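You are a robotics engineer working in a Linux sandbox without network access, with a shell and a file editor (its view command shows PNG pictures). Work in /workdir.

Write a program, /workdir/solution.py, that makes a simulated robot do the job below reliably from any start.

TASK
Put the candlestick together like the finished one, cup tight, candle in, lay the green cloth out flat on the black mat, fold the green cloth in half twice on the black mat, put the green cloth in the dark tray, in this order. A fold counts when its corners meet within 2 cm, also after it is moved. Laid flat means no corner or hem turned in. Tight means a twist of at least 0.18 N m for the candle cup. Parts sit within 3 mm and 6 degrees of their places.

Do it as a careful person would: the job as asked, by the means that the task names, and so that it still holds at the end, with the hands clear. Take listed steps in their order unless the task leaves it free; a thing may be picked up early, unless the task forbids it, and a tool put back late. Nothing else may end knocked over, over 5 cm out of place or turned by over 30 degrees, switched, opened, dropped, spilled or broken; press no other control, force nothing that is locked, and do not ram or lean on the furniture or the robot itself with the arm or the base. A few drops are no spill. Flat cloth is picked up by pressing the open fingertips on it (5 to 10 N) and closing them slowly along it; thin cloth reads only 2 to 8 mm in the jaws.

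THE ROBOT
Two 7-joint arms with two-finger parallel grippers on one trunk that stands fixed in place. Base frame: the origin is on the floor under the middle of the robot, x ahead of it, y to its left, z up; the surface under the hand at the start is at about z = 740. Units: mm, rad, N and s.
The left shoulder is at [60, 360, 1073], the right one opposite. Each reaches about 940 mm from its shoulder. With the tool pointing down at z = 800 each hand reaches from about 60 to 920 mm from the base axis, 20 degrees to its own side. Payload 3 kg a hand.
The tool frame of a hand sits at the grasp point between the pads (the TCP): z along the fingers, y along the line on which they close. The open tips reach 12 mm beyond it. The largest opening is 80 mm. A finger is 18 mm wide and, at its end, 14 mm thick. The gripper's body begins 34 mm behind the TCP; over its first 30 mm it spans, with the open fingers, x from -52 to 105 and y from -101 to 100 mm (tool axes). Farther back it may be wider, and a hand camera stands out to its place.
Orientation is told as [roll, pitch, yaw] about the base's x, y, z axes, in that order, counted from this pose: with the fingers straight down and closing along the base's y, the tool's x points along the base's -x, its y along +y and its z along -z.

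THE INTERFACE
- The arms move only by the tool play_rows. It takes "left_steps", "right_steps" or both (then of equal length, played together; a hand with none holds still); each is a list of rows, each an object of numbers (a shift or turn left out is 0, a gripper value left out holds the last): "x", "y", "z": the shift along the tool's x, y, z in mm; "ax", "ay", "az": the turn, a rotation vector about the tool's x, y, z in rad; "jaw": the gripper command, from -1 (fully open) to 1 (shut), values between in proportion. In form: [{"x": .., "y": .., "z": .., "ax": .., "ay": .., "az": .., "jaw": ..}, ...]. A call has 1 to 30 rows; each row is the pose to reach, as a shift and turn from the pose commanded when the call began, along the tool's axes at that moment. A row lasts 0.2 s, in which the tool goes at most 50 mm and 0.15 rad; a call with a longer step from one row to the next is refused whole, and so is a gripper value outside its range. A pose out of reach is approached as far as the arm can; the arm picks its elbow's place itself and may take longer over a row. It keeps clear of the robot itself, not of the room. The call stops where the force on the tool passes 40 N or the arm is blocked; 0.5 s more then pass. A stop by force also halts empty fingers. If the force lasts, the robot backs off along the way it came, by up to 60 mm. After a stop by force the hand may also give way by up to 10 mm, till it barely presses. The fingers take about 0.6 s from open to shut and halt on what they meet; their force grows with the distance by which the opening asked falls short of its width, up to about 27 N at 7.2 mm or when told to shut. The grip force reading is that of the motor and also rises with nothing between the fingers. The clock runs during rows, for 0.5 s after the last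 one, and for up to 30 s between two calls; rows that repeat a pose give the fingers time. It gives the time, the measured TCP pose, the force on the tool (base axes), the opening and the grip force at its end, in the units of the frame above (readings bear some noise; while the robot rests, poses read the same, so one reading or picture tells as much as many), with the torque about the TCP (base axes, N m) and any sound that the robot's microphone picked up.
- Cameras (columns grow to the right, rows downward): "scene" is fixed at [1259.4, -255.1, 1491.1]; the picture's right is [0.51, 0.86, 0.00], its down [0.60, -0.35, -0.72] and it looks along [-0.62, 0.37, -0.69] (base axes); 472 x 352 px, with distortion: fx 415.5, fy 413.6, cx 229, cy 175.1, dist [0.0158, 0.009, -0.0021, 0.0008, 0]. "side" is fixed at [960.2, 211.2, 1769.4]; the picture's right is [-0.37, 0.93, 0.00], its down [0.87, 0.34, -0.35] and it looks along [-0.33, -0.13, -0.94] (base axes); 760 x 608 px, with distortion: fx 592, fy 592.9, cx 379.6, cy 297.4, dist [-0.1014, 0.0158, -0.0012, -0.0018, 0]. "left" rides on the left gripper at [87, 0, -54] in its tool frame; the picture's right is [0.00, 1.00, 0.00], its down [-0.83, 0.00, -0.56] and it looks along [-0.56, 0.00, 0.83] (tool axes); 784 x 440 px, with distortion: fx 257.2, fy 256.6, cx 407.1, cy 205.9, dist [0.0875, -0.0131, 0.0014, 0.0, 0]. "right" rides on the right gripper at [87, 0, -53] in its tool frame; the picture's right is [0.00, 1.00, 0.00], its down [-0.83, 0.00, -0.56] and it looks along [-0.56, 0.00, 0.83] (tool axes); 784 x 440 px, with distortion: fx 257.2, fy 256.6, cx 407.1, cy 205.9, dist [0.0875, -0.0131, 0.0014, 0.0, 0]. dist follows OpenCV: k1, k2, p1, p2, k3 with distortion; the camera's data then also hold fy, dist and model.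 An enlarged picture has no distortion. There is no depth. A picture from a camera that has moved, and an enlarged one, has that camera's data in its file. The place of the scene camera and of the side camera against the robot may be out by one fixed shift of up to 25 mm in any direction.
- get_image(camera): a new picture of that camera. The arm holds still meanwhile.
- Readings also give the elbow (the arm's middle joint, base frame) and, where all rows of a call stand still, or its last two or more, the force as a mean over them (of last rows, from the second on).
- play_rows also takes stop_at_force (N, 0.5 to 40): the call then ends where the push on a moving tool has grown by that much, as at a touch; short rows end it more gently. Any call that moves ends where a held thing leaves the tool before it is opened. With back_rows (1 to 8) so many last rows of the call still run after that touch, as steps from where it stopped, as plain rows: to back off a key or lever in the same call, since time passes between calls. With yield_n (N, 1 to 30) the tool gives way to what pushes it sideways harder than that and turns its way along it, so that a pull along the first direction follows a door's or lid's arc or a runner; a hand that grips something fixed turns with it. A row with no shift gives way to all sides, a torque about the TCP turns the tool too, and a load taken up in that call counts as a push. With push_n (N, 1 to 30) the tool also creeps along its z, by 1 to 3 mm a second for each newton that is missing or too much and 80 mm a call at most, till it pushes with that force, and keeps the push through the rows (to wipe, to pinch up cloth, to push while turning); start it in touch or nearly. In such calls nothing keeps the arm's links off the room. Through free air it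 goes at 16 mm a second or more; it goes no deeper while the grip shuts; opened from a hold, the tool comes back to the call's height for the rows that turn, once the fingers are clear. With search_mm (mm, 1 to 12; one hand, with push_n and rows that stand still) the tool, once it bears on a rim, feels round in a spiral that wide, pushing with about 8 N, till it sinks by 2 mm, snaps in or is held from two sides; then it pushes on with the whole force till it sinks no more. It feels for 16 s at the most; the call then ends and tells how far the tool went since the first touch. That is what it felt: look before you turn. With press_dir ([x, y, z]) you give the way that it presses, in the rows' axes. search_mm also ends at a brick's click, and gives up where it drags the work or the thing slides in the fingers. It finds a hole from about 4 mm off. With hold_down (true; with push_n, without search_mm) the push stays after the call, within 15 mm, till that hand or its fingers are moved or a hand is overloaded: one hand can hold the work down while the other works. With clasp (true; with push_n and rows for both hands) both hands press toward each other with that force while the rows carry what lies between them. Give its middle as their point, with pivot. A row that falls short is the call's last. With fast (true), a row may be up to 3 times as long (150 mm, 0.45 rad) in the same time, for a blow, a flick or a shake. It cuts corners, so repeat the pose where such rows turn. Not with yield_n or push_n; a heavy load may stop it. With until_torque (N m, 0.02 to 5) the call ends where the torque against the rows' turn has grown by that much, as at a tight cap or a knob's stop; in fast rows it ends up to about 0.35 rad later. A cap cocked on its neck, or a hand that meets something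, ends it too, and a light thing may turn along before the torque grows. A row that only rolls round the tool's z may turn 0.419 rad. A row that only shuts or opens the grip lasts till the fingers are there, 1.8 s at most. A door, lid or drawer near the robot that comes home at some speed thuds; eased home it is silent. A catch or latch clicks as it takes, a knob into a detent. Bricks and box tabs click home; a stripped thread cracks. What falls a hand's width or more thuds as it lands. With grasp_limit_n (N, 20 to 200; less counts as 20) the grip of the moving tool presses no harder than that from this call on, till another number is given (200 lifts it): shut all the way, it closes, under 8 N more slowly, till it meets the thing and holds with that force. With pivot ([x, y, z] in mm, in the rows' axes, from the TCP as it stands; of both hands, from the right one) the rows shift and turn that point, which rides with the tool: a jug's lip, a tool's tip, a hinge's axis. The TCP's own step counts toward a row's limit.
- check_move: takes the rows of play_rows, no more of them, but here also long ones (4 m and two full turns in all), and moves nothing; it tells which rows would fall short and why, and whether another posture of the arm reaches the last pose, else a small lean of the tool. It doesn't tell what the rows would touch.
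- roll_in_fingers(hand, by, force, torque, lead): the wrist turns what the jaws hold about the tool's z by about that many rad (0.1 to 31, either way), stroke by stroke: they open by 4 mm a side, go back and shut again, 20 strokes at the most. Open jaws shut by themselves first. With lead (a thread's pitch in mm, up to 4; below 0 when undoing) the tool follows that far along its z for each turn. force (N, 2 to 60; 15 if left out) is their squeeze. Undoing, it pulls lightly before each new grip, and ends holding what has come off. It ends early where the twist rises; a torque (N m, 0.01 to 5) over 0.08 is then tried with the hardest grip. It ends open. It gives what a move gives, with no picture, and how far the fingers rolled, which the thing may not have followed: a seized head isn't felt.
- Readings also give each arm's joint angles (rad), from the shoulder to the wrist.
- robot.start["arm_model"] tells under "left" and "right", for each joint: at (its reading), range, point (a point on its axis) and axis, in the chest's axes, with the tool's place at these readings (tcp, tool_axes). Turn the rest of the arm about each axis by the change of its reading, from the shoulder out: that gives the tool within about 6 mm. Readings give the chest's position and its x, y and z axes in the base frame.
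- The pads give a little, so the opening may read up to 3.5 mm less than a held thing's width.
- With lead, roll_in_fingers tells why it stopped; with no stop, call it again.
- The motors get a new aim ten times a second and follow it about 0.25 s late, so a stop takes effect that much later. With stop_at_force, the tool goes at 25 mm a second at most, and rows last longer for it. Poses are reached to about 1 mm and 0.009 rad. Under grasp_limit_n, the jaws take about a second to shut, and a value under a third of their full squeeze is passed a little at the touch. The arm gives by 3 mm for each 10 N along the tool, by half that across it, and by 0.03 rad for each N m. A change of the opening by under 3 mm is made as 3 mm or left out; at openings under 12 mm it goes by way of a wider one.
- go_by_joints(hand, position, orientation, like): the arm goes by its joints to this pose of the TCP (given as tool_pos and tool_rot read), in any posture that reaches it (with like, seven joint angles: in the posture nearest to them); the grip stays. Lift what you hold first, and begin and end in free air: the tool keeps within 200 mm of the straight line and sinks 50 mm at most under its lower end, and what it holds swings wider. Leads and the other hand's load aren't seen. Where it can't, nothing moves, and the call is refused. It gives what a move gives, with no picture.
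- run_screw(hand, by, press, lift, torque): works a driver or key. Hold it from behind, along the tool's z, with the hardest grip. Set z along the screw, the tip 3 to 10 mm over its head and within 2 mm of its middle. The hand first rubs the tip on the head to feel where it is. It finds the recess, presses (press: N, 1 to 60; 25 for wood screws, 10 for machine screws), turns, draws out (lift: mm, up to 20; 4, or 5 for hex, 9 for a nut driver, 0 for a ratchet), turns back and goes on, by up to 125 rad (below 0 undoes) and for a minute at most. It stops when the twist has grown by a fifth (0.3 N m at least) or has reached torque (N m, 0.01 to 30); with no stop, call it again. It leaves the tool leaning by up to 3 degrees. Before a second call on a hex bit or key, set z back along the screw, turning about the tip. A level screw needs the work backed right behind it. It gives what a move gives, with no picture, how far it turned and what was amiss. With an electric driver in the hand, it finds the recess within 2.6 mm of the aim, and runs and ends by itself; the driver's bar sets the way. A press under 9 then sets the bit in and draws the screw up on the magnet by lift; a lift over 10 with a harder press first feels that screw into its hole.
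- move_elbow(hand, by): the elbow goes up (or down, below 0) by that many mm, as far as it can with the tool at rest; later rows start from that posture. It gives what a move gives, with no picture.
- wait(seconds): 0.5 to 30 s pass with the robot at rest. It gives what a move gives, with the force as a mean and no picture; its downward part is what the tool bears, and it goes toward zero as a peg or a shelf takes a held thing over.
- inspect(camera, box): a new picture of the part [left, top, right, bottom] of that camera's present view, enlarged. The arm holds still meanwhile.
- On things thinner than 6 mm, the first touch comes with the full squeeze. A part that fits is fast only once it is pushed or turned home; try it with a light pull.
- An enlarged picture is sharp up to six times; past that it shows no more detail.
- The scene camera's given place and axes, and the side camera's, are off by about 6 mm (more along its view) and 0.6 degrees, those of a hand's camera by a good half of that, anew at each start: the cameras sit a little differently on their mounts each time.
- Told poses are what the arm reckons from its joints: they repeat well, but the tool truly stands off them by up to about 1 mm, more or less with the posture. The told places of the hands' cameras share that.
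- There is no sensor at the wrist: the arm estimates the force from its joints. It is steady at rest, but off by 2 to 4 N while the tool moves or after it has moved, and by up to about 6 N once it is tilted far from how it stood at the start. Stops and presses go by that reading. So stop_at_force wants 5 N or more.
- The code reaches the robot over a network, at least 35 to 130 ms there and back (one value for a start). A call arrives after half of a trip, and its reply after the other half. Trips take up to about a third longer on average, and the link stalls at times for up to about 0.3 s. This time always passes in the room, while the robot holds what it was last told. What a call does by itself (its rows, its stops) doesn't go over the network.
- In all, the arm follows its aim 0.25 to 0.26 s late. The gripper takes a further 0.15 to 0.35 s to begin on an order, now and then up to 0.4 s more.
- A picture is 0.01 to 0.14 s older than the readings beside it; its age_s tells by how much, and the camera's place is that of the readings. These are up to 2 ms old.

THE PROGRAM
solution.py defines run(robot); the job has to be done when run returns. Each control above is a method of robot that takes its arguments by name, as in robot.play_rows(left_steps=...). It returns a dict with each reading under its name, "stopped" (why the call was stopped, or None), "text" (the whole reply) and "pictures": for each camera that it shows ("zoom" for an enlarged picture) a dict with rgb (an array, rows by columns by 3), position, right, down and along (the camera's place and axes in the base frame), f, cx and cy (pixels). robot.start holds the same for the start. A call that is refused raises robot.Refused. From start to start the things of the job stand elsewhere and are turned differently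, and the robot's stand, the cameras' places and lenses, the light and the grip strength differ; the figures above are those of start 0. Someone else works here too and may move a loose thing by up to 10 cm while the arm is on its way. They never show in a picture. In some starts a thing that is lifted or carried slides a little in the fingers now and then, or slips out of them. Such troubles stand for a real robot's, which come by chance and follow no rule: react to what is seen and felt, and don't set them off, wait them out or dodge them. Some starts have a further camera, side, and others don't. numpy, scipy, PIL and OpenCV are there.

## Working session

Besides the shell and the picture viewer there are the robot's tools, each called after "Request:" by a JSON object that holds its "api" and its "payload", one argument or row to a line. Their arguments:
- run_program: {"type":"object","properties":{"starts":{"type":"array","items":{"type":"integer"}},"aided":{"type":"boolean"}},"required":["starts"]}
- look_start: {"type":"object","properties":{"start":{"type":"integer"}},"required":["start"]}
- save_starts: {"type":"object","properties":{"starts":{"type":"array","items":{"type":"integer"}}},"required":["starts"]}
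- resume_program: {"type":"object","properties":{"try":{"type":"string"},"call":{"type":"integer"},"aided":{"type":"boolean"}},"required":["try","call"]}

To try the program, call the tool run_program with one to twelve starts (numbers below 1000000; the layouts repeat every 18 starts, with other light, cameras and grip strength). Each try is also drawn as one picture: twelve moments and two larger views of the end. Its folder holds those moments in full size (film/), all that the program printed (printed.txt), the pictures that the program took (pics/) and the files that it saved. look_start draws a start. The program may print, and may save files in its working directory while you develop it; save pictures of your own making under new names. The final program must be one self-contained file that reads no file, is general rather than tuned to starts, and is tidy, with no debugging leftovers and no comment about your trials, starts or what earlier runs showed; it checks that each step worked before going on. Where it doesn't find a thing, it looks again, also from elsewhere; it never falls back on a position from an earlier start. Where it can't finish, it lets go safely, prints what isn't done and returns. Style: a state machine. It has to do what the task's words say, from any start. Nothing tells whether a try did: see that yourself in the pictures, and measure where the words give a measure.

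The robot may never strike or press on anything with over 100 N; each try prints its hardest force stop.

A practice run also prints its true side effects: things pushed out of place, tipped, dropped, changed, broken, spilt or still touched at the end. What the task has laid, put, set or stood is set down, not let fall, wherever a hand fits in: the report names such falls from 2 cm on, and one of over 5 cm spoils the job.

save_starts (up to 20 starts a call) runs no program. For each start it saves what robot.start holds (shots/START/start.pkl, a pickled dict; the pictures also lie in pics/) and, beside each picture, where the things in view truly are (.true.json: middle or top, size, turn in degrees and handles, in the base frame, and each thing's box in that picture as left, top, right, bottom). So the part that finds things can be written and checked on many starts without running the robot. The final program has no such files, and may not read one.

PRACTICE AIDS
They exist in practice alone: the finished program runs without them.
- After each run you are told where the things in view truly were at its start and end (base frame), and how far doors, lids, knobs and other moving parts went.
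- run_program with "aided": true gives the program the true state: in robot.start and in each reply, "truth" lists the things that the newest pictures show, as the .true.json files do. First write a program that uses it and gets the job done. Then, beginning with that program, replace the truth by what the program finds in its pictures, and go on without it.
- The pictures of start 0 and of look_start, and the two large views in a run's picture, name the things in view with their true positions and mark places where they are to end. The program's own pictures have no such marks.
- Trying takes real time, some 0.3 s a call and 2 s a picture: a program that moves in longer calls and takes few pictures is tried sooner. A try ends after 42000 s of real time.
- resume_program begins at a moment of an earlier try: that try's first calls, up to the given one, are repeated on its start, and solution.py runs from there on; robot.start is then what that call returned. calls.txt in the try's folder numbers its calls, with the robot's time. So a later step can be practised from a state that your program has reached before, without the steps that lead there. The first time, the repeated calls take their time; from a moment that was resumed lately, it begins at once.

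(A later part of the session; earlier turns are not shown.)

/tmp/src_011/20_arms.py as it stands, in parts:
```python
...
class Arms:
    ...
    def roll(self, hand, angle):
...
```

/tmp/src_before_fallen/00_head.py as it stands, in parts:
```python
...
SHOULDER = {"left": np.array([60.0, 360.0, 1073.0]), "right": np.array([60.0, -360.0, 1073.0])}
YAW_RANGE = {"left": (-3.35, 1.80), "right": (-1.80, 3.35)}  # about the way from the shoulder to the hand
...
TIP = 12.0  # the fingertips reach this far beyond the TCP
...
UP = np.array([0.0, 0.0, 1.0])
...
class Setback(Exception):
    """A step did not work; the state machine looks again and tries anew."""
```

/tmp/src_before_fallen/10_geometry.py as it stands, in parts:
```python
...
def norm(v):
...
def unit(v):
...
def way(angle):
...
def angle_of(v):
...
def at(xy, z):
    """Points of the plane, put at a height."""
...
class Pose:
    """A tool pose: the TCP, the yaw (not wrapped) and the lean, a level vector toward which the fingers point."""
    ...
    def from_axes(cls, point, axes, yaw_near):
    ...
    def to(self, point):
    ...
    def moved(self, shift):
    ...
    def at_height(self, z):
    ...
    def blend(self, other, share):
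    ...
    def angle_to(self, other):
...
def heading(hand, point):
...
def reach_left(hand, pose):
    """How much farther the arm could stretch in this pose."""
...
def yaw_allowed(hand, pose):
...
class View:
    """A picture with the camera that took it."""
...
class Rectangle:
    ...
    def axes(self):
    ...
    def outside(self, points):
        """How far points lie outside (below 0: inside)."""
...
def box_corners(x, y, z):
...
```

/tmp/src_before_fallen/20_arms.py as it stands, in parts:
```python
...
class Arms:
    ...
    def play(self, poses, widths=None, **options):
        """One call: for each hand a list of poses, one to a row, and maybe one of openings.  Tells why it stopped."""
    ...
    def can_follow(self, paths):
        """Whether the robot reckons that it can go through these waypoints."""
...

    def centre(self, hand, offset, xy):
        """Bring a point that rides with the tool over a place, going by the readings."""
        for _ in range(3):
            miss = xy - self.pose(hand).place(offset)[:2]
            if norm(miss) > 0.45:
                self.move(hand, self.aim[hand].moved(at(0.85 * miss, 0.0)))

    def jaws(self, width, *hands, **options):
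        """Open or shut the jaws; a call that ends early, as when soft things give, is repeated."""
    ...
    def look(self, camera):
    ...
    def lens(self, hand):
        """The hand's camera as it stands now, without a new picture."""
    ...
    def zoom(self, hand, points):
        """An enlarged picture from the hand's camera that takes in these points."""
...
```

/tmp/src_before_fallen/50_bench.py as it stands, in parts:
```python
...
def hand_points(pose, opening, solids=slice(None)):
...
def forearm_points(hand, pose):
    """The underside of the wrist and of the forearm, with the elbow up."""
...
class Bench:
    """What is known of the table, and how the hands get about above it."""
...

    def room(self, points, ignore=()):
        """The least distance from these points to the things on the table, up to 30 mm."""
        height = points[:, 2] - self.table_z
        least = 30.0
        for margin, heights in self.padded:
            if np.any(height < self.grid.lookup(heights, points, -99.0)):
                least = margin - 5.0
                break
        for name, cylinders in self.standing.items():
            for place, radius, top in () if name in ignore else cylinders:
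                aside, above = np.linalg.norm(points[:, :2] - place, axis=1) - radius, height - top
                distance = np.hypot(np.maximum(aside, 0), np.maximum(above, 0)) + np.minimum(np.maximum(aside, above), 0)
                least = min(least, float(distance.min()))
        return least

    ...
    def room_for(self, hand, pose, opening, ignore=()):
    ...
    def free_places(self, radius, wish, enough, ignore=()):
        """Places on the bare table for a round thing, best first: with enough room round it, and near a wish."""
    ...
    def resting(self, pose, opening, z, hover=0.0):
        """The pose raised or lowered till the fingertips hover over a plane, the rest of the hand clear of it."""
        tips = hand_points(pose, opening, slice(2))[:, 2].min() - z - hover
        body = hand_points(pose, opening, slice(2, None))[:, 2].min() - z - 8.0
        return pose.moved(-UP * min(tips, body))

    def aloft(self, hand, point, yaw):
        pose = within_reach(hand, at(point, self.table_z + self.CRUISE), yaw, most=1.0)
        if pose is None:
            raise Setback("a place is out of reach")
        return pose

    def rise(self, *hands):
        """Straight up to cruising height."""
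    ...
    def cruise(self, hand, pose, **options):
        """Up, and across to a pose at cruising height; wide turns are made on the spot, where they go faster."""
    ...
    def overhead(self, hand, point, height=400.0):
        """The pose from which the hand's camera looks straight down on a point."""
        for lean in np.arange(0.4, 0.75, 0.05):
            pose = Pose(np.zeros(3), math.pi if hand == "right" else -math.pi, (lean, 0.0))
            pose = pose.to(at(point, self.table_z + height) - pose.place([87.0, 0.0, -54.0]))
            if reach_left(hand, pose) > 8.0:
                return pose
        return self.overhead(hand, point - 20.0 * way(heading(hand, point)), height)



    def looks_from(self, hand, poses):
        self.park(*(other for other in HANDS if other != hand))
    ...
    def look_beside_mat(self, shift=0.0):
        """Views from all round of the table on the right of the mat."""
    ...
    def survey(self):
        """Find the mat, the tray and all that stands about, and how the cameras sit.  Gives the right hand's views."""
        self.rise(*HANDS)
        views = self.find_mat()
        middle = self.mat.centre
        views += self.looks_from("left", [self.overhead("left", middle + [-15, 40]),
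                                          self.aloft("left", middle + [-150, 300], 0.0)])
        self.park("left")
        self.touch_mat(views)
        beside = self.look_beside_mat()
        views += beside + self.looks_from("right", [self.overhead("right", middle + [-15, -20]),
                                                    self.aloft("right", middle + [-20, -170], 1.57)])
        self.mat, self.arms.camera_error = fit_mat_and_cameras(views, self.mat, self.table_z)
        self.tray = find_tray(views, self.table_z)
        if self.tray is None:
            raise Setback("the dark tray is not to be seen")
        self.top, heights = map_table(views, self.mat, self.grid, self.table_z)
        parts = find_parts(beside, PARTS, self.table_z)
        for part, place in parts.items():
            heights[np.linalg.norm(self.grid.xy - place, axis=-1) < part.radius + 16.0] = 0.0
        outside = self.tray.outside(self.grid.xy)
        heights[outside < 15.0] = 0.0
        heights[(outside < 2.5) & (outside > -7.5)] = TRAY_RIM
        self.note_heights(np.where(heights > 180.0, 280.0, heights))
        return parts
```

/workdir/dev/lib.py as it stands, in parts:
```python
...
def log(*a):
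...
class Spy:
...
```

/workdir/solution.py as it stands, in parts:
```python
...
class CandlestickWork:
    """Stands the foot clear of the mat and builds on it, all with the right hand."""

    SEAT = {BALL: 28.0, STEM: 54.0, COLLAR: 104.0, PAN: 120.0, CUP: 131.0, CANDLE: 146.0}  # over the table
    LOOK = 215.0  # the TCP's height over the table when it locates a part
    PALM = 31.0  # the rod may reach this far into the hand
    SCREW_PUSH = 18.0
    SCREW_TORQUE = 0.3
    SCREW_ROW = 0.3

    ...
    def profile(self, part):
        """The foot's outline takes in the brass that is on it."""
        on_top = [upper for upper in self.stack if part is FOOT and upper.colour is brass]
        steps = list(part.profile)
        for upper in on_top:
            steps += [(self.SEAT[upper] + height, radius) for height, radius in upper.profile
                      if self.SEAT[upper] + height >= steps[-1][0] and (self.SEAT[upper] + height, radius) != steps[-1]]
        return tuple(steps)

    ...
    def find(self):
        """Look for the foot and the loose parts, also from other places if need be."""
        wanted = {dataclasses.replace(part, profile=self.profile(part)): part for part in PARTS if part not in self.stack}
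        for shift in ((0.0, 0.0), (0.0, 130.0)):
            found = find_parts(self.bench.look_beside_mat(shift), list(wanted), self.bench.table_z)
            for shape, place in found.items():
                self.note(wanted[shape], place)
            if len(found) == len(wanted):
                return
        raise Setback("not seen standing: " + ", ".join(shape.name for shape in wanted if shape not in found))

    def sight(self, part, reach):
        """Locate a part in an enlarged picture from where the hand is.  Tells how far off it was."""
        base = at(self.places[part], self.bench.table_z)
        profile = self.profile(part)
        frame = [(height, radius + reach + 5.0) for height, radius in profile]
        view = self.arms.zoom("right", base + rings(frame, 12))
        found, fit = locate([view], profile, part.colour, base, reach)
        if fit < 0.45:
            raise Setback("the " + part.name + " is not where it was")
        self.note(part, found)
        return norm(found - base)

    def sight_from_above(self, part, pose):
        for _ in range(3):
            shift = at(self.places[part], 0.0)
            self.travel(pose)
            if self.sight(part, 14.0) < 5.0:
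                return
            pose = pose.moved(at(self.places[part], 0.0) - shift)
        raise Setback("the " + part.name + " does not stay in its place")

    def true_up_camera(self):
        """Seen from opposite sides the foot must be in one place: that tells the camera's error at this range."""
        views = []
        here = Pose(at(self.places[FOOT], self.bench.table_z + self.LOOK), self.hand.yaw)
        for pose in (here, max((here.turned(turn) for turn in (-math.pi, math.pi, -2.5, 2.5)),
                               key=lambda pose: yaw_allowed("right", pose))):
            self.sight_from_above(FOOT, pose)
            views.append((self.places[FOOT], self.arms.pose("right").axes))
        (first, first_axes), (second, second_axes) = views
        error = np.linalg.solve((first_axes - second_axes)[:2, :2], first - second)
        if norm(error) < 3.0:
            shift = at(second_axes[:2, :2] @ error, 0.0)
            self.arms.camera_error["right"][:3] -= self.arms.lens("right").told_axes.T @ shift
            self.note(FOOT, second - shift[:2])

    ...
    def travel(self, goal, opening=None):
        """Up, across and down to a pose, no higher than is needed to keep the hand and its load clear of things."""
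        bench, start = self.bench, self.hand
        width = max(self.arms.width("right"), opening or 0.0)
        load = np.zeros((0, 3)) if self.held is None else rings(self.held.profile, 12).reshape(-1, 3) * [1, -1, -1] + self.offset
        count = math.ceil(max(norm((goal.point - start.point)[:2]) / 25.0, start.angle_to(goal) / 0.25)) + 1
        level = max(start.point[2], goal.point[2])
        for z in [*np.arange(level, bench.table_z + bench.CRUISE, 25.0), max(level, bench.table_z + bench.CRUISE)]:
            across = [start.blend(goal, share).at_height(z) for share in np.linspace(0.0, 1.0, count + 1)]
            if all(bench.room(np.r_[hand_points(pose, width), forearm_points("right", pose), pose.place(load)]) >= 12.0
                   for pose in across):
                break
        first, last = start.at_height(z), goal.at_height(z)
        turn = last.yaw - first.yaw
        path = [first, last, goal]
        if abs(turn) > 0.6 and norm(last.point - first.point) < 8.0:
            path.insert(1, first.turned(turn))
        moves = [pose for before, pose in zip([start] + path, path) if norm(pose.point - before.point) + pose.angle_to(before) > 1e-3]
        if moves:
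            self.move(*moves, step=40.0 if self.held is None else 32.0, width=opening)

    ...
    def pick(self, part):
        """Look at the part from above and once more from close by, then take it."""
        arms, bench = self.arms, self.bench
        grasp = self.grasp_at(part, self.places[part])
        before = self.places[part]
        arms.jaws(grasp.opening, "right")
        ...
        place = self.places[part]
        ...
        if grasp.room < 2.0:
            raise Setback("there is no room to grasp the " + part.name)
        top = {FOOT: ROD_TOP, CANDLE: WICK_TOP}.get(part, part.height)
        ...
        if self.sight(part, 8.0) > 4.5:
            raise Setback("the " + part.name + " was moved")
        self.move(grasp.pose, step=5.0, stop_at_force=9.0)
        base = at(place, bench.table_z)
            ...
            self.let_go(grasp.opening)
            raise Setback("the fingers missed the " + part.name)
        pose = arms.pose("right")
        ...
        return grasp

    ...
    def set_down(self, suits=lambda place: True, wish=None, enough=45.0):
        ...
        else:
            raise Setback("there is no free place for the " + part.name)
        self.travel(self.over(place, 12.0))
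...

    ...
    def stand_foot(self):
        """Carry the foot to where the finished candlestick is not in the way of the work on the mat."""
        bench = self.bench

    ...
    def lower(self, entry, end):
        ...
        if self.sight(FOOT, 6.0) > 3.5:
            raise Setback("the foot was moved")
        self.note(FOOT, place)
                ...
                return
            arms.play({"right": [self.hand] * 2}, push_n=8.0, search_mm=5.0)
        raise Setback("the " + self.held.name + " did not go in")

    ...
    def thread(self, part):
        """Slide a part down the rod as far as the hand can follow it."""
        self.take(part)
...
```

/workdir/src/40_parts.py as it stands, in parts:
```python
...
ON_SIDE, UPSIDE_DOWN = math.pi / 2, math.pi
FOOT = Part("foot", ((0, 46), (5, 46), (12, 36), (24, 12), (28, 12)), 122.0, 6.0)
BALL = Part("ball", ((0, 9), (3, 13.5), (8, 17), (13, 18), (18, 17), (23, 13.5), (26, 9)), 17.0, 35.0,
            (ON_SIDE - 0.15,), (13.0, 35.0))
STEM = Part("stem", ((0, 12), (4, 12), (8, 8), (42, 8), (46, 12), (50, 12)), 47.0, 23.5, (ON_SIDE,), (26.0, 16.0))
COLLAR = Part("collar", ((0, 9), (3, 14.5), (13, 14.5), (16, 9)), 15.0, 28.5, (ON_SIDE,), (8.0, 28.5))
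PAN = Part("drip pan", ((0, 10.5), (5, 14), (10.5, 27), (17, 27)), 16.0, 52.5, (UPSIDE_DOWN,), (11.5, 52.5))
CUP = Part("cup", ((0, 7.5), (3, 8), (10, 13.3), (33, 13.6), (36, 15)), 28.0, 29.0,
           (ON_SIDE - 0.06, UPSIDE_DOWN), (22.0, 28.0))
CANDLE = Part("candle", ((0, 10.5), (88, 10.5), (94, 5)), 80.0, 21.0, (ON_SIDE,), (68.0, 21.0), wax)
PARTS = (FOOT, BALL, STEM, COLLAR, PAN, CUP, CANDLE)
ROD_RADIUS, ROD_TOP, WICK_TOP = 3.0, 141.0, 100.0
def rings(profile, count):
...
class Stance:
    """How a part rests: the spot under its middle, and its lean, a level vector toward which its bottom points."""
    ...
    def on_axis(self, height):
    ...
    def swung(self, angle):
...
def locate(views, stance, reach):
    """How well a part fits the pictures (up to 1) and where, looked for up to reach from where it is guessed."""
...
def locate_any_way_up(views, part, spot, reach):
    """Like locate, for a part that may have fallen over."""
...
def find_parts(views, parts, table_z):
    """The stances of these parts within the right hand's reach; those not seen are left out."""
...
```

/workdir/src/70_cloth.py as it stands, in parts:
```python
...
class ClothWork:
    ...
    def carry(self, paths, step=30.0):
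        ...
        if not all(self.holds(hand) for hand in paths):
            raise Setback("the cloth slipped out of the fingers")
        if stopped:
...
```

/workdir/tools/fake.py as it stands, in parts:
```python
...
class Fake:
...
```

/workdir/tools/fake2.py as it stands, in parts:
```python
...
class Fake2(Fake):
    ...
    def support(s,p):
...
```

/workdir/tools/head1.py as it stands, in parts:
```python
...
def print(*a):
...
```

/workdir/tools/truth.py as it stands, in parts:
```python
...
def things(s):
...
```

```bash
cd /workdir; python - <<'E'
import re
p='src/40_parts.py'; s=open(p).read()
s=s.replace('((0, 7.5), (3, 8), (10, 13.3), (33, 13.6), (36, 15))','((0, 8), (3, 8), (11.5, 14), (29, 13.2), (36.3, 15.5))').replace('(88, 10.5), (94, 5)','(90, 10.5), (94, 5)')
open(p,'w').write(s)
p='src/50_bench.py'; s=open(p).read()
s=s.replace('''    def room(self, points, ignore=()):''','''    def spot(self, place):
        """The point of the table top, or of the mat, at a place."""
        return at(place, self.mat_z if self.mat.outside(place) < 0 else self.table_z)

    def room(self, points, ignore=()):''')
s=s.replace('''        return self.overhead(hand, point - 20.0 * way(heading(hand, point)), height)



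''','''        return self.overhead(hand, point - 20.0 * way(heading(hand, point)), height)

''')
s=s.replace('''        for part, place in parts.items():
            heights[np.linalg.norm(self.grid.xy - place, axis=-1) < part.radius + 16.0] = 0.0''','''        for part, stance in parts.items():
            heights[np.linalg.norm(self.grid.xy - stance.place, axis=-1) < part.radius + 16.0] = 0.0''')
s=s.replace('''and how the cameras sit.  Gives the right hand's views."""''','''and how the cameras sit.  Gives the parts' stances."""''')
s=s.replace('''        body = hand_points(pose, opening, slice(2, None))[:, 2].min() - z - 8.0''','''        body = hand_points(pose, opening, slice(2, None))[:, 2].min() - z - 6.0''')
open(p,'w').write(s)
p='src/20_arms.py'; s=open(p).read()
s=s.replace('''    def centre(self, hand, offset, xy):''','''    def roll(self, hand, angle, per_row=ROLL_PER_ROW, **options):
        """Turn a hand about its own axis, in one call."""
        count = max(1, math.ceil(abs(angle) / per_row))
        return self.play({hand: [self.aim[hand].turned(angle * (k + 1) / count) for k in range(count)]}, **options)

    def centre(self, hand, offset, xy):''')
open(p,'w').write(s)
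E
cat > src/60_candlestick.py <<'E'
# ---------------------------------------------------------------------------------------------------------------
# The candlestick
# ---------------------------------------------------------------------------------------------------------------

@dataclass
class Grasp:
    pose: Pose
    opening: float
    width: float  # that the fingers should find
    righting: np.ndarray = dataclasses.field(default_factory=lambda: np.zeros(2))  # the lean it can take off a part
    merit: float = 0.0
    room: float = 0.0


class CandlestickWork:
    """Stands the foot clear of the mat and builds on it, all with the right hand."""

    SEAT = {BALL: 28.0, STEM: 54.0, COLLAR: 104.0, PAN: 120.0, CUP: 131.0, CANDLE: 146.0}  # over the table
    LOOK = 215.0  # the TCP's height over the table when it locates a part
    PALM = 31.0  # the rod may reach this far into the hand
    THREAD = 24.0  # the cup turns at least this far before it is down
    PRESS = 20.0  # on the cup, so that the foot does not turn along
    TWIST = 0.3

    def __init__(self, bench):
        self.bench, self.arms = bench, bench.arms
        self.stances = {}  # of the foot and the loose parts
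        self.stack = []  # what is on the foot
        self.held = None
        self.load = np.zeros((0, 3))  # the held part's rings, in the tool frame
        self.width = 0.0
        self.screwed = 0.0

    @property
    def hand(self):
        return self.arms.aim["right"]

    def holds(self):
        return abs(self.arms.width("right") - self.width) < 3.0

    def check_hold(self):
        if self.held and not self.holds():
            raise Setback("the " + self.held.name + " slipped out of the fingers")

    def move(self, *poses, **options):
        stopped = self.arms.move("right", *poses, **options)
        self.check_hold()
        if stopped:
            raise Setback("the right hand was stopped")

    # Where the parts are -----------------------------------------------------------------------------------------

    def shape(self, part):
        """The foot's outline takes in the brass that is on it."""
        steps = list(part.profile)
        for upper in [upper for upper in self.stack if part is FOOT and upper.colour is brass]:
            raised = [(self.SEAT[upper] + height, radius) for height, radius in upper.profile]
            steps += [step for step in raised if step[0] >= steps[-1][0] and step != steps[-1]]
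        return dataclasses.replace(part, profile=tuple(steps))

    def note(self, part, place, lean=(0.0, 0.0)):
        """Keep a part's stance, and the room that it takes up."""
        stance = self.stances[part] = Stance(self.shape(part), self.bench.spot(place), lean)
        if stance.tilt:
            top = stance.points[..., 2].max() - self.bench.table_z
            heights = np.linspace(0.2, 0.8, math.ceil(part.height / 15.0)) * part.height
            self.bench.standing[part.name] = [(stance.on_axis(height)[:2], part.radius + 2.0, top) for height in heights]
            return
        profile = stance.part.profile
        cylinders = [(max(low[1], high[1]), high[0]) for low, high in zip(profile, profile[1:])]
        if part is FOOT:
            cylinders += [(ROD_RADIUS, ROD_TOP)] + [(CANDLE.radius, self.SEAT[CANDLE] + WICK_TOP)] * (CANDLE in self.stack)
        if part is CANDLE:
            cylinders.append((2.0, WICK_TOP))
        self.bench.standing[part.name] = [(stance.place, radius, top) for radius, top in cylinders
                                          if not any(wider >= radius and taller > top for wider, taller in cylinders)]

    def forget(self, part):
        self.stances.pop(part, None)
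        self.bench.standing.pop(part.name, None)

    def find(self):
        """Look for the foot and the loose parts, also from other places if need be."""
        wanted = {self.shape(part): part for part in PARTS if part not in self.stack}
        for shift in ((0.0, 0.0), (0.0, 130.0), (-30.0, -60.0)):
            found = find_parts(self.bench.look_beside_mat(shift), list(wanted), self.bench.table_z)
            for shape, stance in found.items():
                self.note(wanted[shape], stance.place, stance.lean)
            if len(found) == len(wanted):
                return
        raise Setback("not to be seen: " + ", ".join(shape.name for shape in wanted if shape not in found))

    def sight(self, part, reach, any_way_up=False):
        """Locate a part in an enlarged picture from where the hand is.  Tells how far off it was."""
        stance = self.stances[part]
        margin = (reach + 5.0) * box_corners((-1, 1), (-1, 1), (0,))
        view = self.arms.zoom("right", stance.points.reshape(-1, 1, 3) + margin)
        fit, seen = (locate_any_way_up([view], stance.part, stance.spot, reach) if any_way_up
                     else locate([view], stance, reach))
        if fit < 0.45:
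            raise Setback("the " + part.name + " is not where it was")
        self.note(part, seen.place, seen.lean)
        return norm(seen.place - stance.place)

    def sight_from_above(self, part, pose):
        for _ in range(3):
            before = self.stances[part].place
            self.travel(pose)
            if self.sight(part, 14.0, True) < 5.0:
                return
            pose = pose.moved(at(self.stances[part].place - before, 0.0))
        raise Setback("the " + part.name + " does not stay in its place")

    def true_up_camera(self):
        """Seen from opposite sides the foot must be in one place: that tells the camera's error at this range."""
        views = []
        here = Pose(self.stances[FOOT].spot + self.LOOK * UP, self.hand.yaw)
        turned = [here.turned(turn) for turn in (-math.pi, math.pi, -2.5, 2.5)]
        for pose in (here, max(turned, key=lambda pose: yaw_allowed("right", pose))):
            self.sight_from_above(FOOT, pose)
            views.append((self.stances[FOOT].place, self.arms.pose("right").axes))
        (first, first_axes), (second, second_axes) = views
        error = np.linalg.solve((first_axes - second_axes)[:2, :2], first - second)
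        if norm(error) < 3.0:
            shift = at(second_axes[:2, :2] @ error, 0.0)
            self.arms.camera_error["right"][:3] -= self.arms.lens("right").told_axes.T @ shift
            self.note(FOOT, second - shift[:2])

    # Choosing a grasp --------------------------------------------------------------------------------------------

    def leaning_poses(self, point, ahead, tilts, opening, deepest):
        """Poses at a point that lean one way, the jaws closing level, raised by no more than deepest to be clear."""
        ground = self.bench.spot(point)[2]
        low = heading("right", point) + YAW_RANGE["right"][0]
        for flip, tilt in itertools.product((0.0, math.pi), tilts):
            pose = Pose(point - at(4.0 * tilt * way(ahead), 0.0), low + (ahead + flip - low) % (2 * math.pi), tilt * way(ahead))
            pose = pose.at_height(max(point[2], self.bench.resting(pose, opening, ground, 1.2).point[2]))
            tips = hand_points(pose, opening, slice(2))[:, 2].min()
            if tips < point[2] - deepest and yaw_allowed("right", pose) and reach_left("right", pose) >= 0.0:
                yield pose

    def standing_grasps(self, stance):
        """From straight above if the arm reaches that far, else leaning outward as little as may be."""
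        part, out = stance.part, heading("right", stance.place)
        point = stance.on_axis(part.grip)
        poses = [Pose(point, out + turn) for turn in np.arange(*YAW_RANGE["right"], 0.17)]
        if reach_left("right", poses[0]) < 6.0:
            poses = [pose for turn in (0.0, -0.2, 0.2, -0.45, 0.45)
                     for pose in self.leaning_poses(point, out + turn, np.arange(0.1, 0.82, 0.05), 40.0, 9.0)]
        return [Grasp(pose, part.width + spare, part.width, merit=0.2 * spare + 6.0 * min(pose.axes[2, 0], 0.0)
                      - (0.5 * norm(pose.lean) or 0.8 * abs(pose.yaw - self.hand.yaw)))
                for pose in poses for spare in (20.0, 12.0)]

    def fallen_grasps(self, stance):
        """Best across the axis and leaning toward the bottom, for then the hand can right the part by leaning back."""
        part, bottom = stance.part, angle_of(stance.lean)
        height, width = part.waist
        if stance.tilt > 3.0:
            ways = [(angle, height, width, 0.0, True) for angle in np.arange(0.0, 6.2, 0.39)]
        else:
            ways = [(bottom + back + skew, height, width, skew, not skew and (part.reversible or not back))
                    for back in (0.0, math.pi) for skew in (0.0, -0.45, 0.45)]
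            ways += [(bottom + side, part.height / 2, part.height, 0.2, False)
                     for side in (-ON_SIDE, ON_SIDE) if part.height < 60.0]
        grasps = []
        for ahead, height, width, skew, rights in ways:
            opening = min(width + 16.0 + 25.0 * abs(skew), 80.0)
            for pose in self.leaning_poses(stance.on_axis(height), ahead, np.arange(0.0, 0.85, 0.1), opening, 3.0):
                turn = self.righting(stance, pose, way(ahead), opening) if rights else 0.0
                grasps.append(Grasp(pose, opening, width, turn * way(ahead), 9.0 * turn - 6.0 * abs(skew) - norm(pose.lean)))
        return grasps

    def righting(self, stance, pose, ahead, opening):
        """How much of a quarter turn the hand can give a part and still set it down; nought if too little."""
        load = (stance.points - pose.point) @ pose.axes
        for turn in np.arange(ON_SIDE, ON_SIDE - 0.19, -0.06):
            after = Pose(np.zeros(3), pose.yaw, pose.lean - turn * ahead)
            if self.bench.resting(after, opening, after.place(load)[..., 2].min(), 1.0).point[2] <= 0.0:
                return turn
        return 0.0

    def grasps(self, stance, ignore=()):
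        """The grasps of a part, best first: with room all round."""
        grasps = self.fallen_grasps(stance) if stance.tilt else self.standing_grasps(stance)
        for grasp in grasps:
            grasp.room = self.bench.room_for("right", grasp.pose, grasp.opening, (stance.part.name, *ignore))
            grasp.merit += (min(grasp.room, 14.0) - 30.0 * (grasp.room < 4.0)
                            + 0.3 * min(reach_left("right", grasp.pose), 10.0))
        if not grasps:
            raise Setback("the " + stance.part.name + " is out of reach")
        return sorted(grasps, key=lambda grasp: -grasp.merit)

    # Moving the parts --------------------------------------------------------------------------------------------

    def travel(self, goal, opening=None):
        """Up, across and down to a pose, no higher than is needed to keep the hand and its load clear of things."""
        bench, start = self.bench, self.hand
        width = max(self.arms.width("right"), opening or 0.0)
        load = self.load.reshape(-1, 3)[::2]
        count = math.ceil(max(norm((goal.point - start.point)[:2]) / 25.0, start.angle_to(goal) / 0.25)) + 1
        level = max(start.point[2], goal.point[2])
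        for z in [*np.arange(level, bench.table_z + bench.CRUISE, 25.0), max(level, bench.table_z + bench.CRUISE)]:
            across = [start.blend(goal, share).at_height(z) for share in np.linspace(0.0, 1.0, count + 1)]
            if all(bench.room(np.r_[hand_points(pose, width), forearm_points("right", pose), pose.place(load)]) >= 12.0
                   for pose in across):
                break
        step = 32.0 if self.held else 40.0
        path = [start.at_height(z), goal.at_height(z), goal]
        if abs(goal.yaw - start.yaw) > 0.6 and norm(path[1].point - path[0].point) < 8.0:
            self.move(path.pop(0), step=step, width=opening)
            self.arms.roll("right", goal.yaw - self.hand.yaw)
        moves = [pose for before, pose in zip([self.hand] + path, path)
                 if norm(pose.point - before.point) + pose.angle_to(before) > 1e-3]
        if moves:
            self.move(*moves, step=step, width=opening)

    def choose_grasp(self, part):
        for grasp in self.grasps(self.stances[part])[:12]:
            above = grasp.pose.moved(UP * 60.0)
            if grasp.room >= 2.0 and (not self.stances[part].tilt or self.arms.can_follow({"right": [above, grasp.pose]})):
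                return grasp
        raise Setback("there is no room to grasp the " + part.name)

    def look_pose(self, part, grasp):
        """From where the camera sees a part well, on the way to a grasp."""
        pose, table_z = grasp.pose, self.bench.table_z
        upright = Pose(at(pose.point, table_z + self.LOOK), pose.yaw)
        if reach_left("right", upright) > 6.0:
            return upright
        if pose.axes[2, 0] < 0:
            return pose.at_height(table_z + self.bench.CRUISE).moved(at(-250.0 * pose.lean, 0.0))
        return upright.moved(at((reach_left("right", upright) - 15.0) * way(heading("right", pose.point)), 0.0))

    def pick(self, part):
        """Look at the part from above and once more from close by, then take it."""
        arms = self.arms
        before, grasp = self.stances[part], self.choose_grasp(part)
        arms.jaws(grasp.opening, "right")
        self.sight_from_above(part, self.look_pose(part, grasp))
        stance = self.stances[part]
        if stance.tilt or before.tilt or norm(stance.place - before.place) > 3.0:
            grasp = self.choose_grasp(part)
        else:
            grasp.pose = grasp.pose.moved(stance.spot - before.spot)
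        top = stance.points[..., 2].max() if stance.tilt else stance.spot[2] + {FOOT: ROD_TOP, CANDLE: WICK_TOP}.get(part, part.height)
        self.travel(grasp.pose.at_height(self.hand.point[2]), grasp.opening)
        self.move(grasp.pose.at_height(top + TIP + 12.0))
        if self.sight(part, 8.0) > 4.5:
            raise Setback("the " + part.name + " was moved")
        arms.move("right", grasp.pose, step=5.0, stop_at_force=9.0)
        if self.hand.point[2] > grasp.pose.point[2] + 2.5:
            raise Setback("the fingers came down on something")
        if not grasp.pose.lean.any() and not stance.tilt:
            arms.centre("right", np.zeros(3), stance.place)
        arms.jaws(0.0, "right", grasp_limit_n=200.0)
        self.width = arms.width("right")
        if abs(self.width - grasp.width) > 4.0:
            self.let_go(grasp.opening)
            raise Setback("the fingers missed the " + part.name)
        pose = arms.pose("right")
        gripped = stance.on_axis(part.waist[0] if stance.tilt else part.grip)
        self.held, self.load = part, (stance.points - pose.point) @ pose.axes
        self.load[..., 1] -= pose.axes[:, 1] @ (gripped - pose.point)
        self.forget(part)
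        self.move(self.hand.moved(UP * 12.0), step=12.0)
        return grasp

    def over(self, place, height, pose=None):
        """The pose, turned like a given one or the present one, that has the held part at a height over a place."""
        low, high = heading("right", place) + np.array(YAW_RANGE["right"])
        pose = pose or self.hand.swung(np.clip(self.hand.yaw, low - 0.05, high + 0.05) - self.hand.yaw)
        points = self.load @ pose.axes.T
        return pose.to(self.bench.spot(place) + height * UP - at(points.mean((0, 1)), points[..., 2].min()))

    def let_go(self, opening):
        self.arms.jaws(opening, "right")
        self.held, self.load = None, np.zeros((0, 3))
        self.arms.move("right", self.hand.moved(UP * 30.0), step=15.0)
        self.move(self.hand.at_height(max(self.hand.point[2] + 20.0, self.bench.table_z + self.LOOK)))

    def lean_of_load(self, pose):
        """The held part's lean, were the hand in this pose."""
        bottom = unit(pose.axes @ (self.load[0] - self.load[-1]).mean(0))
        bottom *= -1.0 if self.held.reversible and bottom[2] > 0.7 else 1.0
        tilt = math.acos(np.clip(-bottom[2], -1.0, 1.0))
        nearest = min((0.0, *self.held.falls), key=lambda rest: abs(rest - tilt) - 0.2 * (rest == 0.0))
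        return nearest * way(angle_of(bottom))

    def set_down(self, righting=(0.0, 0.0), suits=lambda place: True, wish=None, enough=45.0):
        """Put the held part down where it can be grasped well, having turned it toward upright as told."""
        part, bench, arms = self.held, self.bench, self.arms
        shoulder = SHOULDER["right"][:2]
        turned = Pose(self.hand.point, self.hand.yaw, self.hand.lean - righting)
        fallen = norm(righting) or self.lean_of_load(turned).any()
        wish = shoulder + (640.0 if fallen else 700.0) * unit(self.hand.point[:2] - shoulder) if wish is None else wish
        opening = min(self.width + 18.0, 80.0)

        def will_do(pose, place):
            if bench.room_for("right", pose, opening) < 10.0 or reach_left("right", pose) < 5.0:
                return False
            if fallen and not (yaw_allowed("right", pose) and arms.can_follow({"right": [pose.moved(UP * 60.0), pose]})):
                return False
            stance = Stance(part, bench.spot(place), self.lean_of_load(pose))
            grasp = self.grasps(stance)[0]
            return grasp.room >= 10.0 and (not stance.tilt or grasp.righting.any())

        radius = max(part.radius, part.height / 2) + 15.0 if fallen else part.radius
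        places = [place for place in bench.free_places(radius, wish, enough)
                  if 480.0 < norm(place - shoulder) < 775.0 and suits(place)]
        turns = [turned.swung(angle) for angle in sorted(np.arange(-4.8, 4.9, 0.6), key=abs)] if fallen else [None]
        options = ((place, pose) for place in places[:600:6] for pose in turns if will_do(self.over(place, 0.0, pose), place))
        place, pose = next(options, (None, None))
        if place is None:
            raise Setback("there is no free place for the " + part.name)
        self.travel(self.over(place, 14.0, pose))
        arms.move("right", self.over(place, 4.0), step=5.0, stop_at_force=9.0)
        arms.move("right", self.over(place, -1.5), step=1.5, stop_at_force=6.0)
        self.note(part, arms.pose("right").place(self.load).mean((0, 1)), self.lean_of_load(self.hand))
        self.let_go(opening)
        if fallen:
            self.find()

    def take(self, part):
        """Get a part upright into the upright hand: fetch it nearer, right it and move what is in the way first."""
        for _ in range(7):
            stance, chosen = self.stances[part], part
            others = [other for other in self.stances if other not in (part, FOOT)]
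            if others and self.grasps(stance)[0].room < 4.0:
                chosen = max(others, key=lambda other: self.grasps(stance, (other.name,))[0].room)
            grasp = self.pick(chosen)
            if chosen is part and not grasp.pose.lean.any() and not self.lean_of_load(self.hand).any():
                return
            self.set_down(grasp.righting, lambda place: chosen is part or norm(place - stance.place) > 130.0)
        raise Setback("the " + part.name + " could not be taken upright")

    def put_back(self):
        """After a setback: what the hand still holds is put on the table."""
        if self.held and self.holds():
            self.bench.rise("right")
            self.set_down()
        self.held, self.load = None, np.zeros((0, 3))
        self.arms.jaws(min(self.arms.width("right") + 16.0, 80.0), "right")
        self.bench.rise("right")

    # Building ----------------------------------------------------------------------------------------------------

    def stand_foot(self):
        """Carry the foot to where the finished candlestick is not in the way of the work on the mat."""
        bench = self.bench

        def suits(place):
            return (bench.mat.outside(place) > 230.0 and place[1] < bench.mat.centre[1]
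                    and all(bench.room_for("right", Pose(at(place, bench.table_z + 140.0), yaw), 50.0, (FOOT.name,)) >= 15.0
                            for yaw in np.arange(0.0, 6.2, 0.7)))

        self.take(FOOT)
        self.set_down(suits=suits, wish=bench.mat.centre + [-150.0, -480.0], enough=20.0)
        self.true_up_camera()

    def bottom(self):
        """How high the held part's bottom is over the foot's."""
        return self.arms.pose("right").place(self.load[0].mean(0))[2] - self.stances[FOOT].spot[2]

    def lower(self, entry, end, deep):
        """Lower the held part onto the rod or into the cup, feeling for the way in where it stays on the rim."""
        arms = self.arms
        self.sight_from_above(FOOT, self.over(self.stances[FOOT].place, max(self.LOOK - self.held.grip, entry + 20.0)))
        place = self.stances[FOOT].place
        self.move(self.over(place, entry + 10.0), step=30.0)
        arms.centre("right", self.load[0].mean(0), place)
        if self.sight(FOOT, 6.0) > 3.5:
            raise Setback("the foot was moved")
        self.note(FOOT, place)
        for feeling in ({}, {}, {"search_mm": 5.0}, {"search_mm": 5.0}):
            arms.move("right", self.hand.moved(UP * (end - self.bottom())), step=4.0, stop_at_force=7.0)
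            self.check_hold()
            if self.bottom() < deep:
                return
            arms.play({"right": [self.hand] * 2}, push_n=7.0, **feeling)
        raise Setback("the " + self.held.name + " did not go in")

    def finish(self, part):
        self.stack.append(part)
        self.note(FOOT, self.stances[FOOT].place)
        self.let_go(min(part.width + 18.0, 80.0))

    def thread(self, part):
        """Slide a part down the rod as far as the hand can follow it."""
        self.take(part)
        end = max(self.SEAT[part] - 2.0, ROD_TOP - self.PALM - part.grip)
        self.lower(ROD_TOP, end, min(end + 12.0, ROD_TOP - 11.0))
        self.finish(part)

    def yaw_range(self):
        return heading("right", self.stances[FOOT].place) + np.array(YAW_RANGE["right"])

    def set_on_cup(self):
        """Set the cup on the rod's thread and give it a first turn."""
        self.take(CUP)
        self.travel(Pose(self.stances[FOOT].spot + self.LOOK * UP, self.yaw_range()[1]))
        self.lower(ROD_TOP, self.SEAT[CUP] - 2.0, ROD_TOP - 3.5)
        self.screwed = 0.0
        self.turn_cup()
        self.stack.append(CUP)
        self.held, self.load = None, np.zeros((0, 3))

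    def grip_cup(self):
        """Take the cup anew, with the wrist wound back."""
        arms, stance, high = self.arms, self.stances[FOOT], self.yaw_range()[1]
        height = UP * (self.SEAT[CUP] + 1.5 + CUP.grip)
        arms.jaws(CUP.width + 20.0, "right")
        if norm(self.hand.point - stance.spot - height) > 15.0:
            self.sight_from_above(FOOT, Pose(stance.spot + self.LOOK * UP, high))
        else:
            arms.roll("right", high - self.hand.yaw)
            self.sight(FOOT, 8.0)
        self.move(Pose(self.stances[FOOT].spot + height, high), step=15.0)
        arms.jaws(0.0, "right")
        if abs(arms.width("right") - CUP.width) > 4.0:
            raise Setback("the fingers missed the cup")

    def turn_cup(self):
        """One stroke under pressure.  Tells whether the twist stopped it right away."""
        arms, low = self.arms, self.yaw_range()[0]
        arms.play({"right": [self.hand] * 4}, push_n=self.PRESS)
        before = self.hand.yaw
        stopped = arms.roll("right", low - before, 0.3, push_n=self.PRESS, until_torque=self.TWIST)
        self.screwed += before - self.hand.yaw
        return bool(stopped) and before - self.hand.yaw < 0.8

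    def tighten_cup(self):
        """Turn the cup down till the twist stops the hand twice running."""
        stops = 0
        for _ in range(24):
            sunk = self.stances[FOOT].spot[2] + self.SEAT[CUP] + CUP.grip - self.hand.point[2]
            if abs(self.arms.width("right") - CUP.width) > 4.0 or self.hand.yaw < self.yaw_range()[0] + 1.0 or sunk > 5.0:
                self.grip_cup()
            stops = stops + 1 if self.turn_cup() else 0
            if stops >= 2 and self.screwed > self.THREAD or stops >= 5:
                self.let_go(CUP.width + 18.0)
                return
        raise Setback("the cup does not get tight")

    def put_in_candle(self):
        self.take(CANDLE)
        self.lower(self.SEAT[CUP] + CUP.height, self.SEAT[CANDLE] - 2.0, self.SEAT[CANDLE] + 10.0)
        self.arms.play({"right": [self.hand] * 6}, push_n=15.0)
        self.finish(CANDLE)
E
cat tools/fake.py; cat /tmp/t5.py
```

```text
# a kinematic stand-in for the robot, to catch plain bugs offline
exec(open('/workdir/tools/off.py').read())
class Fake:
    class Refused(Exception): pass
    def __init__(s,k):
        s.start=dict(start(k)); s.r={a:b for a,b in s.start.items() if a!='pictures'}; s.n=0; s.t=0; s.pics=[]
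        s.P={h:Pose(s.r[h+'_tool_pos'],0) for h in HANDS}; s.held=2.5
    def play_rows(s,**k):
        s.n+=1; s.r=dict(s.r,stopped=None,text='')
        for h in HANDS:
            rows=k.get(h+'_steps')
            if not rows: continue
            assert 1<=len(rows)<=30; P0=s.P[h]; prev=P0; pv=np.zeros(3)
            for r in rows:
                d=np.array([r[a] for a in 'xyz']); w=np.array([r[a] for a in('ax','ay','az')])
                P=Pose.from_axes(P0.place(d),P0.axes@Rotation.from_rotvec(w).as_matrix(),prev.yaw)
                ang=norm(Rotation.from_matrix(prev.axes.T@P.axes).as_rotvec()); step=norm(P.point-prev.point)
                assert step<=50 and ang<=(0.419 if step<1e-6 else 0.15),(step,ang)
                if reach_left(h,P)<0 or not -0.25+YAW_RANGE[h][0]<P.yaw-heading(h,P.point)<YAW_RANGE[h][1]+0.25: print('   reach!',h,P.point,round(P.yaw,2),P.lean,round(reach_left(h,P)))
                prev=P
                if 'jaw' in r: s.r[h+'_width']=max(s.held,40*(1-r['jaw']))
            s.P[h]=P; s.r[h+'_tool_pos']=list(P.point); s.r[h+'_tool_rot']=list(Rotation.from_matrix(P.axes@FINGERS_DOWN).as_euler('xyz'))
            j=P.yaw-heading(h,P.point); s.r[h+'_joint angles']=[0]*6+[j if h=='left' else -j]
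        s.t+=0.6+0.2*len(rows or k.get('left_steps')); return s.r
    def check_move(s,**k):
        assert all(len(v)<=30 for v in k.values()); return {'text':''}
    def wait(s,seconds): return s.r
    def feed(s,run): s.files=sorted(glob.glob(f'/workdir/runs/{run}/pics/*.png')); return s
    def _pic(s,name):
        fs=[f for f in s.files if f.endswith(name+'.png') and not os.path.basename(f).startswith('000')]
        f=fs[0]
        if len(fs)>1: s.files.remove(f)
        c=json.load(open(f.replace('.png','.json'))); c['rgb']=cv2.imread(f)[:,:,::-1]
        return dict(s.r,pictures={name:c},text='')
    def get_image(s,camera): return s._pic(camera)
    def inspect(s,camera,box): return s._pic('zoom')
exec(open('/workdir/tools/fake2.py').read())
for d in 'lib stick1'.split(): exec(open(f'/workdir/dev/{d}.py').read())
import time
L0=locate
for k in map(int,sys.argv[1:]):
    if os.path.exists('log.txt'): os.remove('log.txt')
    locate=L0; r=Fake2(k%18,move=PARTS[k%7] if k>=18 else None); t=time.process_time(); run(r)
    print(k,'sim',round(r.t),'calls',r.n,'cpu',round(time.process_time()-t),'site',r.at[FOOT][:2],[round(b[2]-740) for b in r.at.values()],{a:round(b) for a,b in r.worst.items() if b<14},flush=True)
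```

```bash
cd /workdir; cat > tools/fake3.py <<'E'
# stand-in with parts that can lie any way up, and slips
exec(open('/workdir/tools/fake2.py').read())
class Fake3(Fake2):
    def __init__(s,k,move=None,drops=None,seed=0):
        super().__init__(k,move); s.R={p:np.eye(3) for p in PARTS}; s.drops=dict(drops or {}); s.rng=np.random.default_rng(seed)
    def pts(s,p,n=24): return s.at[p]+rings(p.profile,n)@s.R[p].T
    def on_stick(s,p): return p is not FOOT and norm(s.at[p][:2]-s.at[FOOT][:2])<4
    def settle(s,p,lean=None,shift=0):
        if lean is None:
            b=-s.R[p][:,2]
            if p.reversible and b[2]>0: b=-b
            t=math.acos(np.clip(-b[2],-1,1)); r=min((0.,*p.falls),key=lambda r:abs(r-t)-(0.4 if p is PAN and r==0 else 0)); lean=r*way(angle_of(b))
            if p is not PAN and abs(r-t)>0.2: print('   dropped askew',p.name,t)
        if s.on_stick(p): s.at[p][2]=s.support(p); s.R[p]=np.eye(3); return
        st=Stance(p,at(s.pts(p).mean((0,1))[:2]+shift,740.),lean); s.at[p]=st.base; s.R[p]=st.turn
    def play_rows(s,**k):
        rows=k.get('right_steps'); s.r=dict(s.r); stop=None
        if rows and 'left_steps' not in k:
            P0=s.P['right']; prev=P0
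            for i,r in enumerate(rows):
                P=Pose.from_axes(P0.place([r[a] for a in 'xyz']),P0.axes@Rotation.from_rotvec([r[a] for a in('ax','ay','az')]).as_matrix(),prev.yaw)
                if 'until_torque' in k:
                    s.rolled+=prev.yaw-P.yaw
                    if s.rolled>25.3: stop='torque'
                prev=P; low=754-P.point[2] if P.point[1]>s.dy-90 and not P.lean.any() else 740-hand_points(P,s.r['right_width'])[:,2].min()
                if s.hold:
                    s.at[s.hold]=P.place(s.off); s.R[s.hold]=P.axes@s.rel; low=max(low,s.support(s.hold)-s.pts(s.hold)[...,2].min())
                    if s.hold in s.drops and P.point[2]>850:
                        s.settle(s.hold,s.drops.pop(s.hold)*way(s.rng.uniform(0,6.3)),s.rng.uniform(-12,12,2)); s.hold=None; stop='left the tool'; low=0; s.r['right_width']=0
                if low>0.01:
                    if 'stop_at_force' not in k and low>1: print('   RAM',low)
                    d=P0.axes.T@(UP*low); r=dict(r,**{a:r[a]+d[j] for j,a in enumerate('xyz')}); stop='force'
                    if s.hold: s.at[s.hold][2]+=low
                s.check(P)
                if stop: k['right_steps']=rows[:i]+[r]; break
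            if 'jaw' in rows[-1]:
                w=40*(1-rows[-1]['jaw'])
                if w<1 and not s.hold:
                    for p in PARTS:
                        prof=p.profile+(((28,3),(141,3)) if p is FOOT else ())
                        hs=np.arange(0,prof[-1][0]+.1,1.); L=(s.at[p]+rings(list(zip(hs,np.interp(hs,*zip(*prof)))),36).reshape(-1,3)@s.R[p].T-P.point)@P.axes
                        L=L[(np.abs(L[:,0])<9)&(L[:,2]<12)&(L[:,2]>-8)&(np.abs(L[:,1])<s.r['right_width']/2+1)]
                        if len(L)>5: s.hold=p; s.gripw=np.ptp(L[:,1]); s.off=P.axes.T@(s.at[p]-P.point); s.rel=P.axes.T@s.R[p]
                elif s.hold and w>s.gripw+3: s.settle(s.hold); s.hold=None
        s.held=s.gripw if s.hold and rows else 0
        r=Fake.play_rows(s,**k); r['stopped']=stop; r['right_torque']=[0,0,0]; r['right_ft_force']=[0,0,0]; return r
    def check(s,P):
        pts=np.r_[hand_points(P,s.r['right_width']),forearm_points('right',P)]
        s.worst['table']=min(s.worst.get('table',99),np.r_[hand_points(P,40,slice(2,None)),forearm_points('right',P)][:,2].min()-740)
        if s.hold: pts=np.r_[pts,s.pts(s.hold,12).reshape(-1,3)]
        for i,(x,y,z,c) in enumerate(s.boxes):
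            lo,hi=np.array([x,y,z]).T; d=np.linalg.norm(np.maximum(np.maximum(lo-pts,pts-hi),0),axis=1).min(); s.worst['box%d'%i]=min(d,s.worst.get('box%d'%i,99))
        for p,b in s.at.items():
            if p is s.hold or norm(s.pts(p).mean((0,1))[:2]-P.point[:2])<8+25*(s.R[p][2,2]<.9): continue
            L=(pts-b)@s.R[p]
            for R,H in ([(p.radius,p.height)] if p is not FOOT else [(46,8),(30,20),(3,141)]):
                d=np.hypot(np.maximum(np.linalg.norm(L[:,:2],axis=1)-R,0),np.maximum(np.maximum(L[:,2]-H,-L[:,2]),0)).min(); s.worst[p.name]=min(d,s.worst.get(p.name,99))
    def render(s,h,box=None):
        keep=s.at; s.at={}; c=super().render(h,box); s.at=keep; v=View(c,h); im=c['rgb']
        items=[(np.concatenate(q),(170,40,38) if p is CANDLE else (200,160,30)) for p in PARTS for R in [s.pts(p,40)] for q in zip(R,R[1:])]
        for pts,col in sorted(items,key=lambda i:-norm(i[0].mean(0)-v.position)):
            loc=(pts-v.position)@v.axes; px=loc[loc[:,2]>15]
            if len(px)>2: px=px[:,:2]/px[:,2:]*v.focal+v.middle; cv2.fillConvexPoly(im,cv2.convexHull(np.round(np.clip(px,-2e4,2e4)*16).astype(np.int32)),col,cv2.LINE_AA,4)
        return c
E
cat > dev/stick1.py <<'E'
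NAMES={'foot':'candlestick foot','ball':'brass ball','stem':'brass stem','collar':'brass collar','drip pan':'drip pan','cup':'candle cup','candle':'red candle'}
def watch_stick(spy,w):
    global locate,locate_any_way_up
    def wrapfit(inner):
        def spied(views,*a):
            r=inner(views,*a); w.last=r; return r
        return spied
    locate=wrapfit(locate); locate_any_way_up=wrapfit(locate_any_way_up)
    sight=w.sight
    def s2(part,reach,*a):
        g=w.stances[part].place
        try: return sight(part,reach,*a)
        finally:
            f,st=w.last; b=st.place; t=spy.truth.get(NAMES[part.name],{})
            log('SIGHT',spy.n,part.name,len(w.stack),f'z{w.hand.point[2]:.0f} yaw{w.hand.yaw:.2f} fit {f:.2f} at {b[0]:.2f} {b[1]:.2f} moved {b[0]-g[0]:.2f} {b[1]-g[1]:.2f} lean {st.tilt:.2f} {angle_of(st.lean):.2f} truth',t.get('centre'),t.get('tilt'),t.get('yaw'))
    w.sight=s2
    for n in ('pick','set_down','lower','true_up_camera','find','turn_cup'):
        def g(*a,n=n,f=getattr(w,n),**k):
            log('>',n,getattr(a[0],'name','') if a else ''); r=f(*a,**k)
            log('<',n,f't={spy.clock}',(r.pose.point,round(r.pose.yaw,2),r.pose.lean,r.opening,'room',round(r.room,1),'right',round(norm(r.righting),2),'w',w.width) if n=='pick' else '',
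                round(w.bottom(),1) if n=='lower' else '',(r,round(w.screwed,2),round(w.hand.point[2],1)) if n=='turn_cup' else '',
                ' '.join(f"{p.name}{s.place}"+(f'L{s.tilt:.2f},{angle_of(s.lean):.2f}' if s.tilt else '') for p,s in w.stances.items()) if n=='find' else ''); return r
        setattr(w,n,g)
def begin(spy,b,w):
    for p,st in b.survey().items(): w.note(p,st.place,st.lean)
    log('mat',b.mat,{h:np.r_[e[:3],e[3:]*1000] for h,e in b.arms.camera_error.items()}); log('table',b.table_z,b.tray,'t',spy.clock)
def do(w,steps,most=6):
    fails=0; lost=False
    while steps and fails<most:
        try:
            if lost: w.put_back(); w.find(); lost=False
            steps[0](); steps.pop(0)
        except Setback as e:
            fails+=1; log('SETBACK',e); print('SETBACK',e); lost=True
    return not steps
def all_steps(w): return [w.stand_foot]+[lambda p=p:w.thread(p) for p in (BALL,STEM,COLLAR,PAN)]+[w.set_on_cup,w.tighten_cup,w.put_in_candle]
def side_look(b,w):
    p=w.stances[FOOT].place; b.cruise('right',Pose(at(p+[30,200],1060),-1.45),width=80); b.arms.zoom('right',at(p,740)+rings([(0,60),(260,30)],8)); b.arms.look('right')
E
cat > /tmp/t5.py <<'E'
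exec(open('/workdir/tools/fake3.py').read())
for d in 'lib stick1'.split(): exec(open(f'/workdir/dev/{d}.py').read())
import time
L0=locate,locate_any_way_up
for k in map(int,sys.argv[1:]):
    if os.path.exists('log.txt'): os.remove('log.txt')
    rng=np.random.default_rng(k); drops={} if k<18 else {p:rng.choice(p.falls) for p in rng.choice(np.array(PARTS[1:],object),2,replace=False)}
    print({p.name:round(t,1) for p,t in drops.items()},end=' ')
    locate,locate_any_way_up=L0; r=Fake3(k%18,drops=drops,seed=k); t=time.process_time()
    spy=Spy(r); b=Bench(spy); w=CandlestickWork(b); watch_stick(spy,w); begin(spy,b,w); ok=do(w,all_steps(w)); os.rename('log.txt',f'log{k}.txt')
    print(k,ok,'sim',round(r.t),'calls',r.n,'cpu',round(time.process_time()-t),'site',r.at[FOOT][:2],[round(b[2]-740) for b in r.at.values()],{a:round(b) for a,b in r.worst.items() if b<12},flush=True)
E
mkdir -p /tmp/w /tmp/w2; (cd /tmp/w2; python /tmp/t5.py 19 20 > /tmp/o1 2>&1 &); cd /tmp/w; python /tmp/t5.py 2 18 2>&1 | tail -20; cat /tmp/o1
```

```text
Still running in the background as job /tmp/bash_jobs.1000/af8f20aa0d92 (pid 6788).
```

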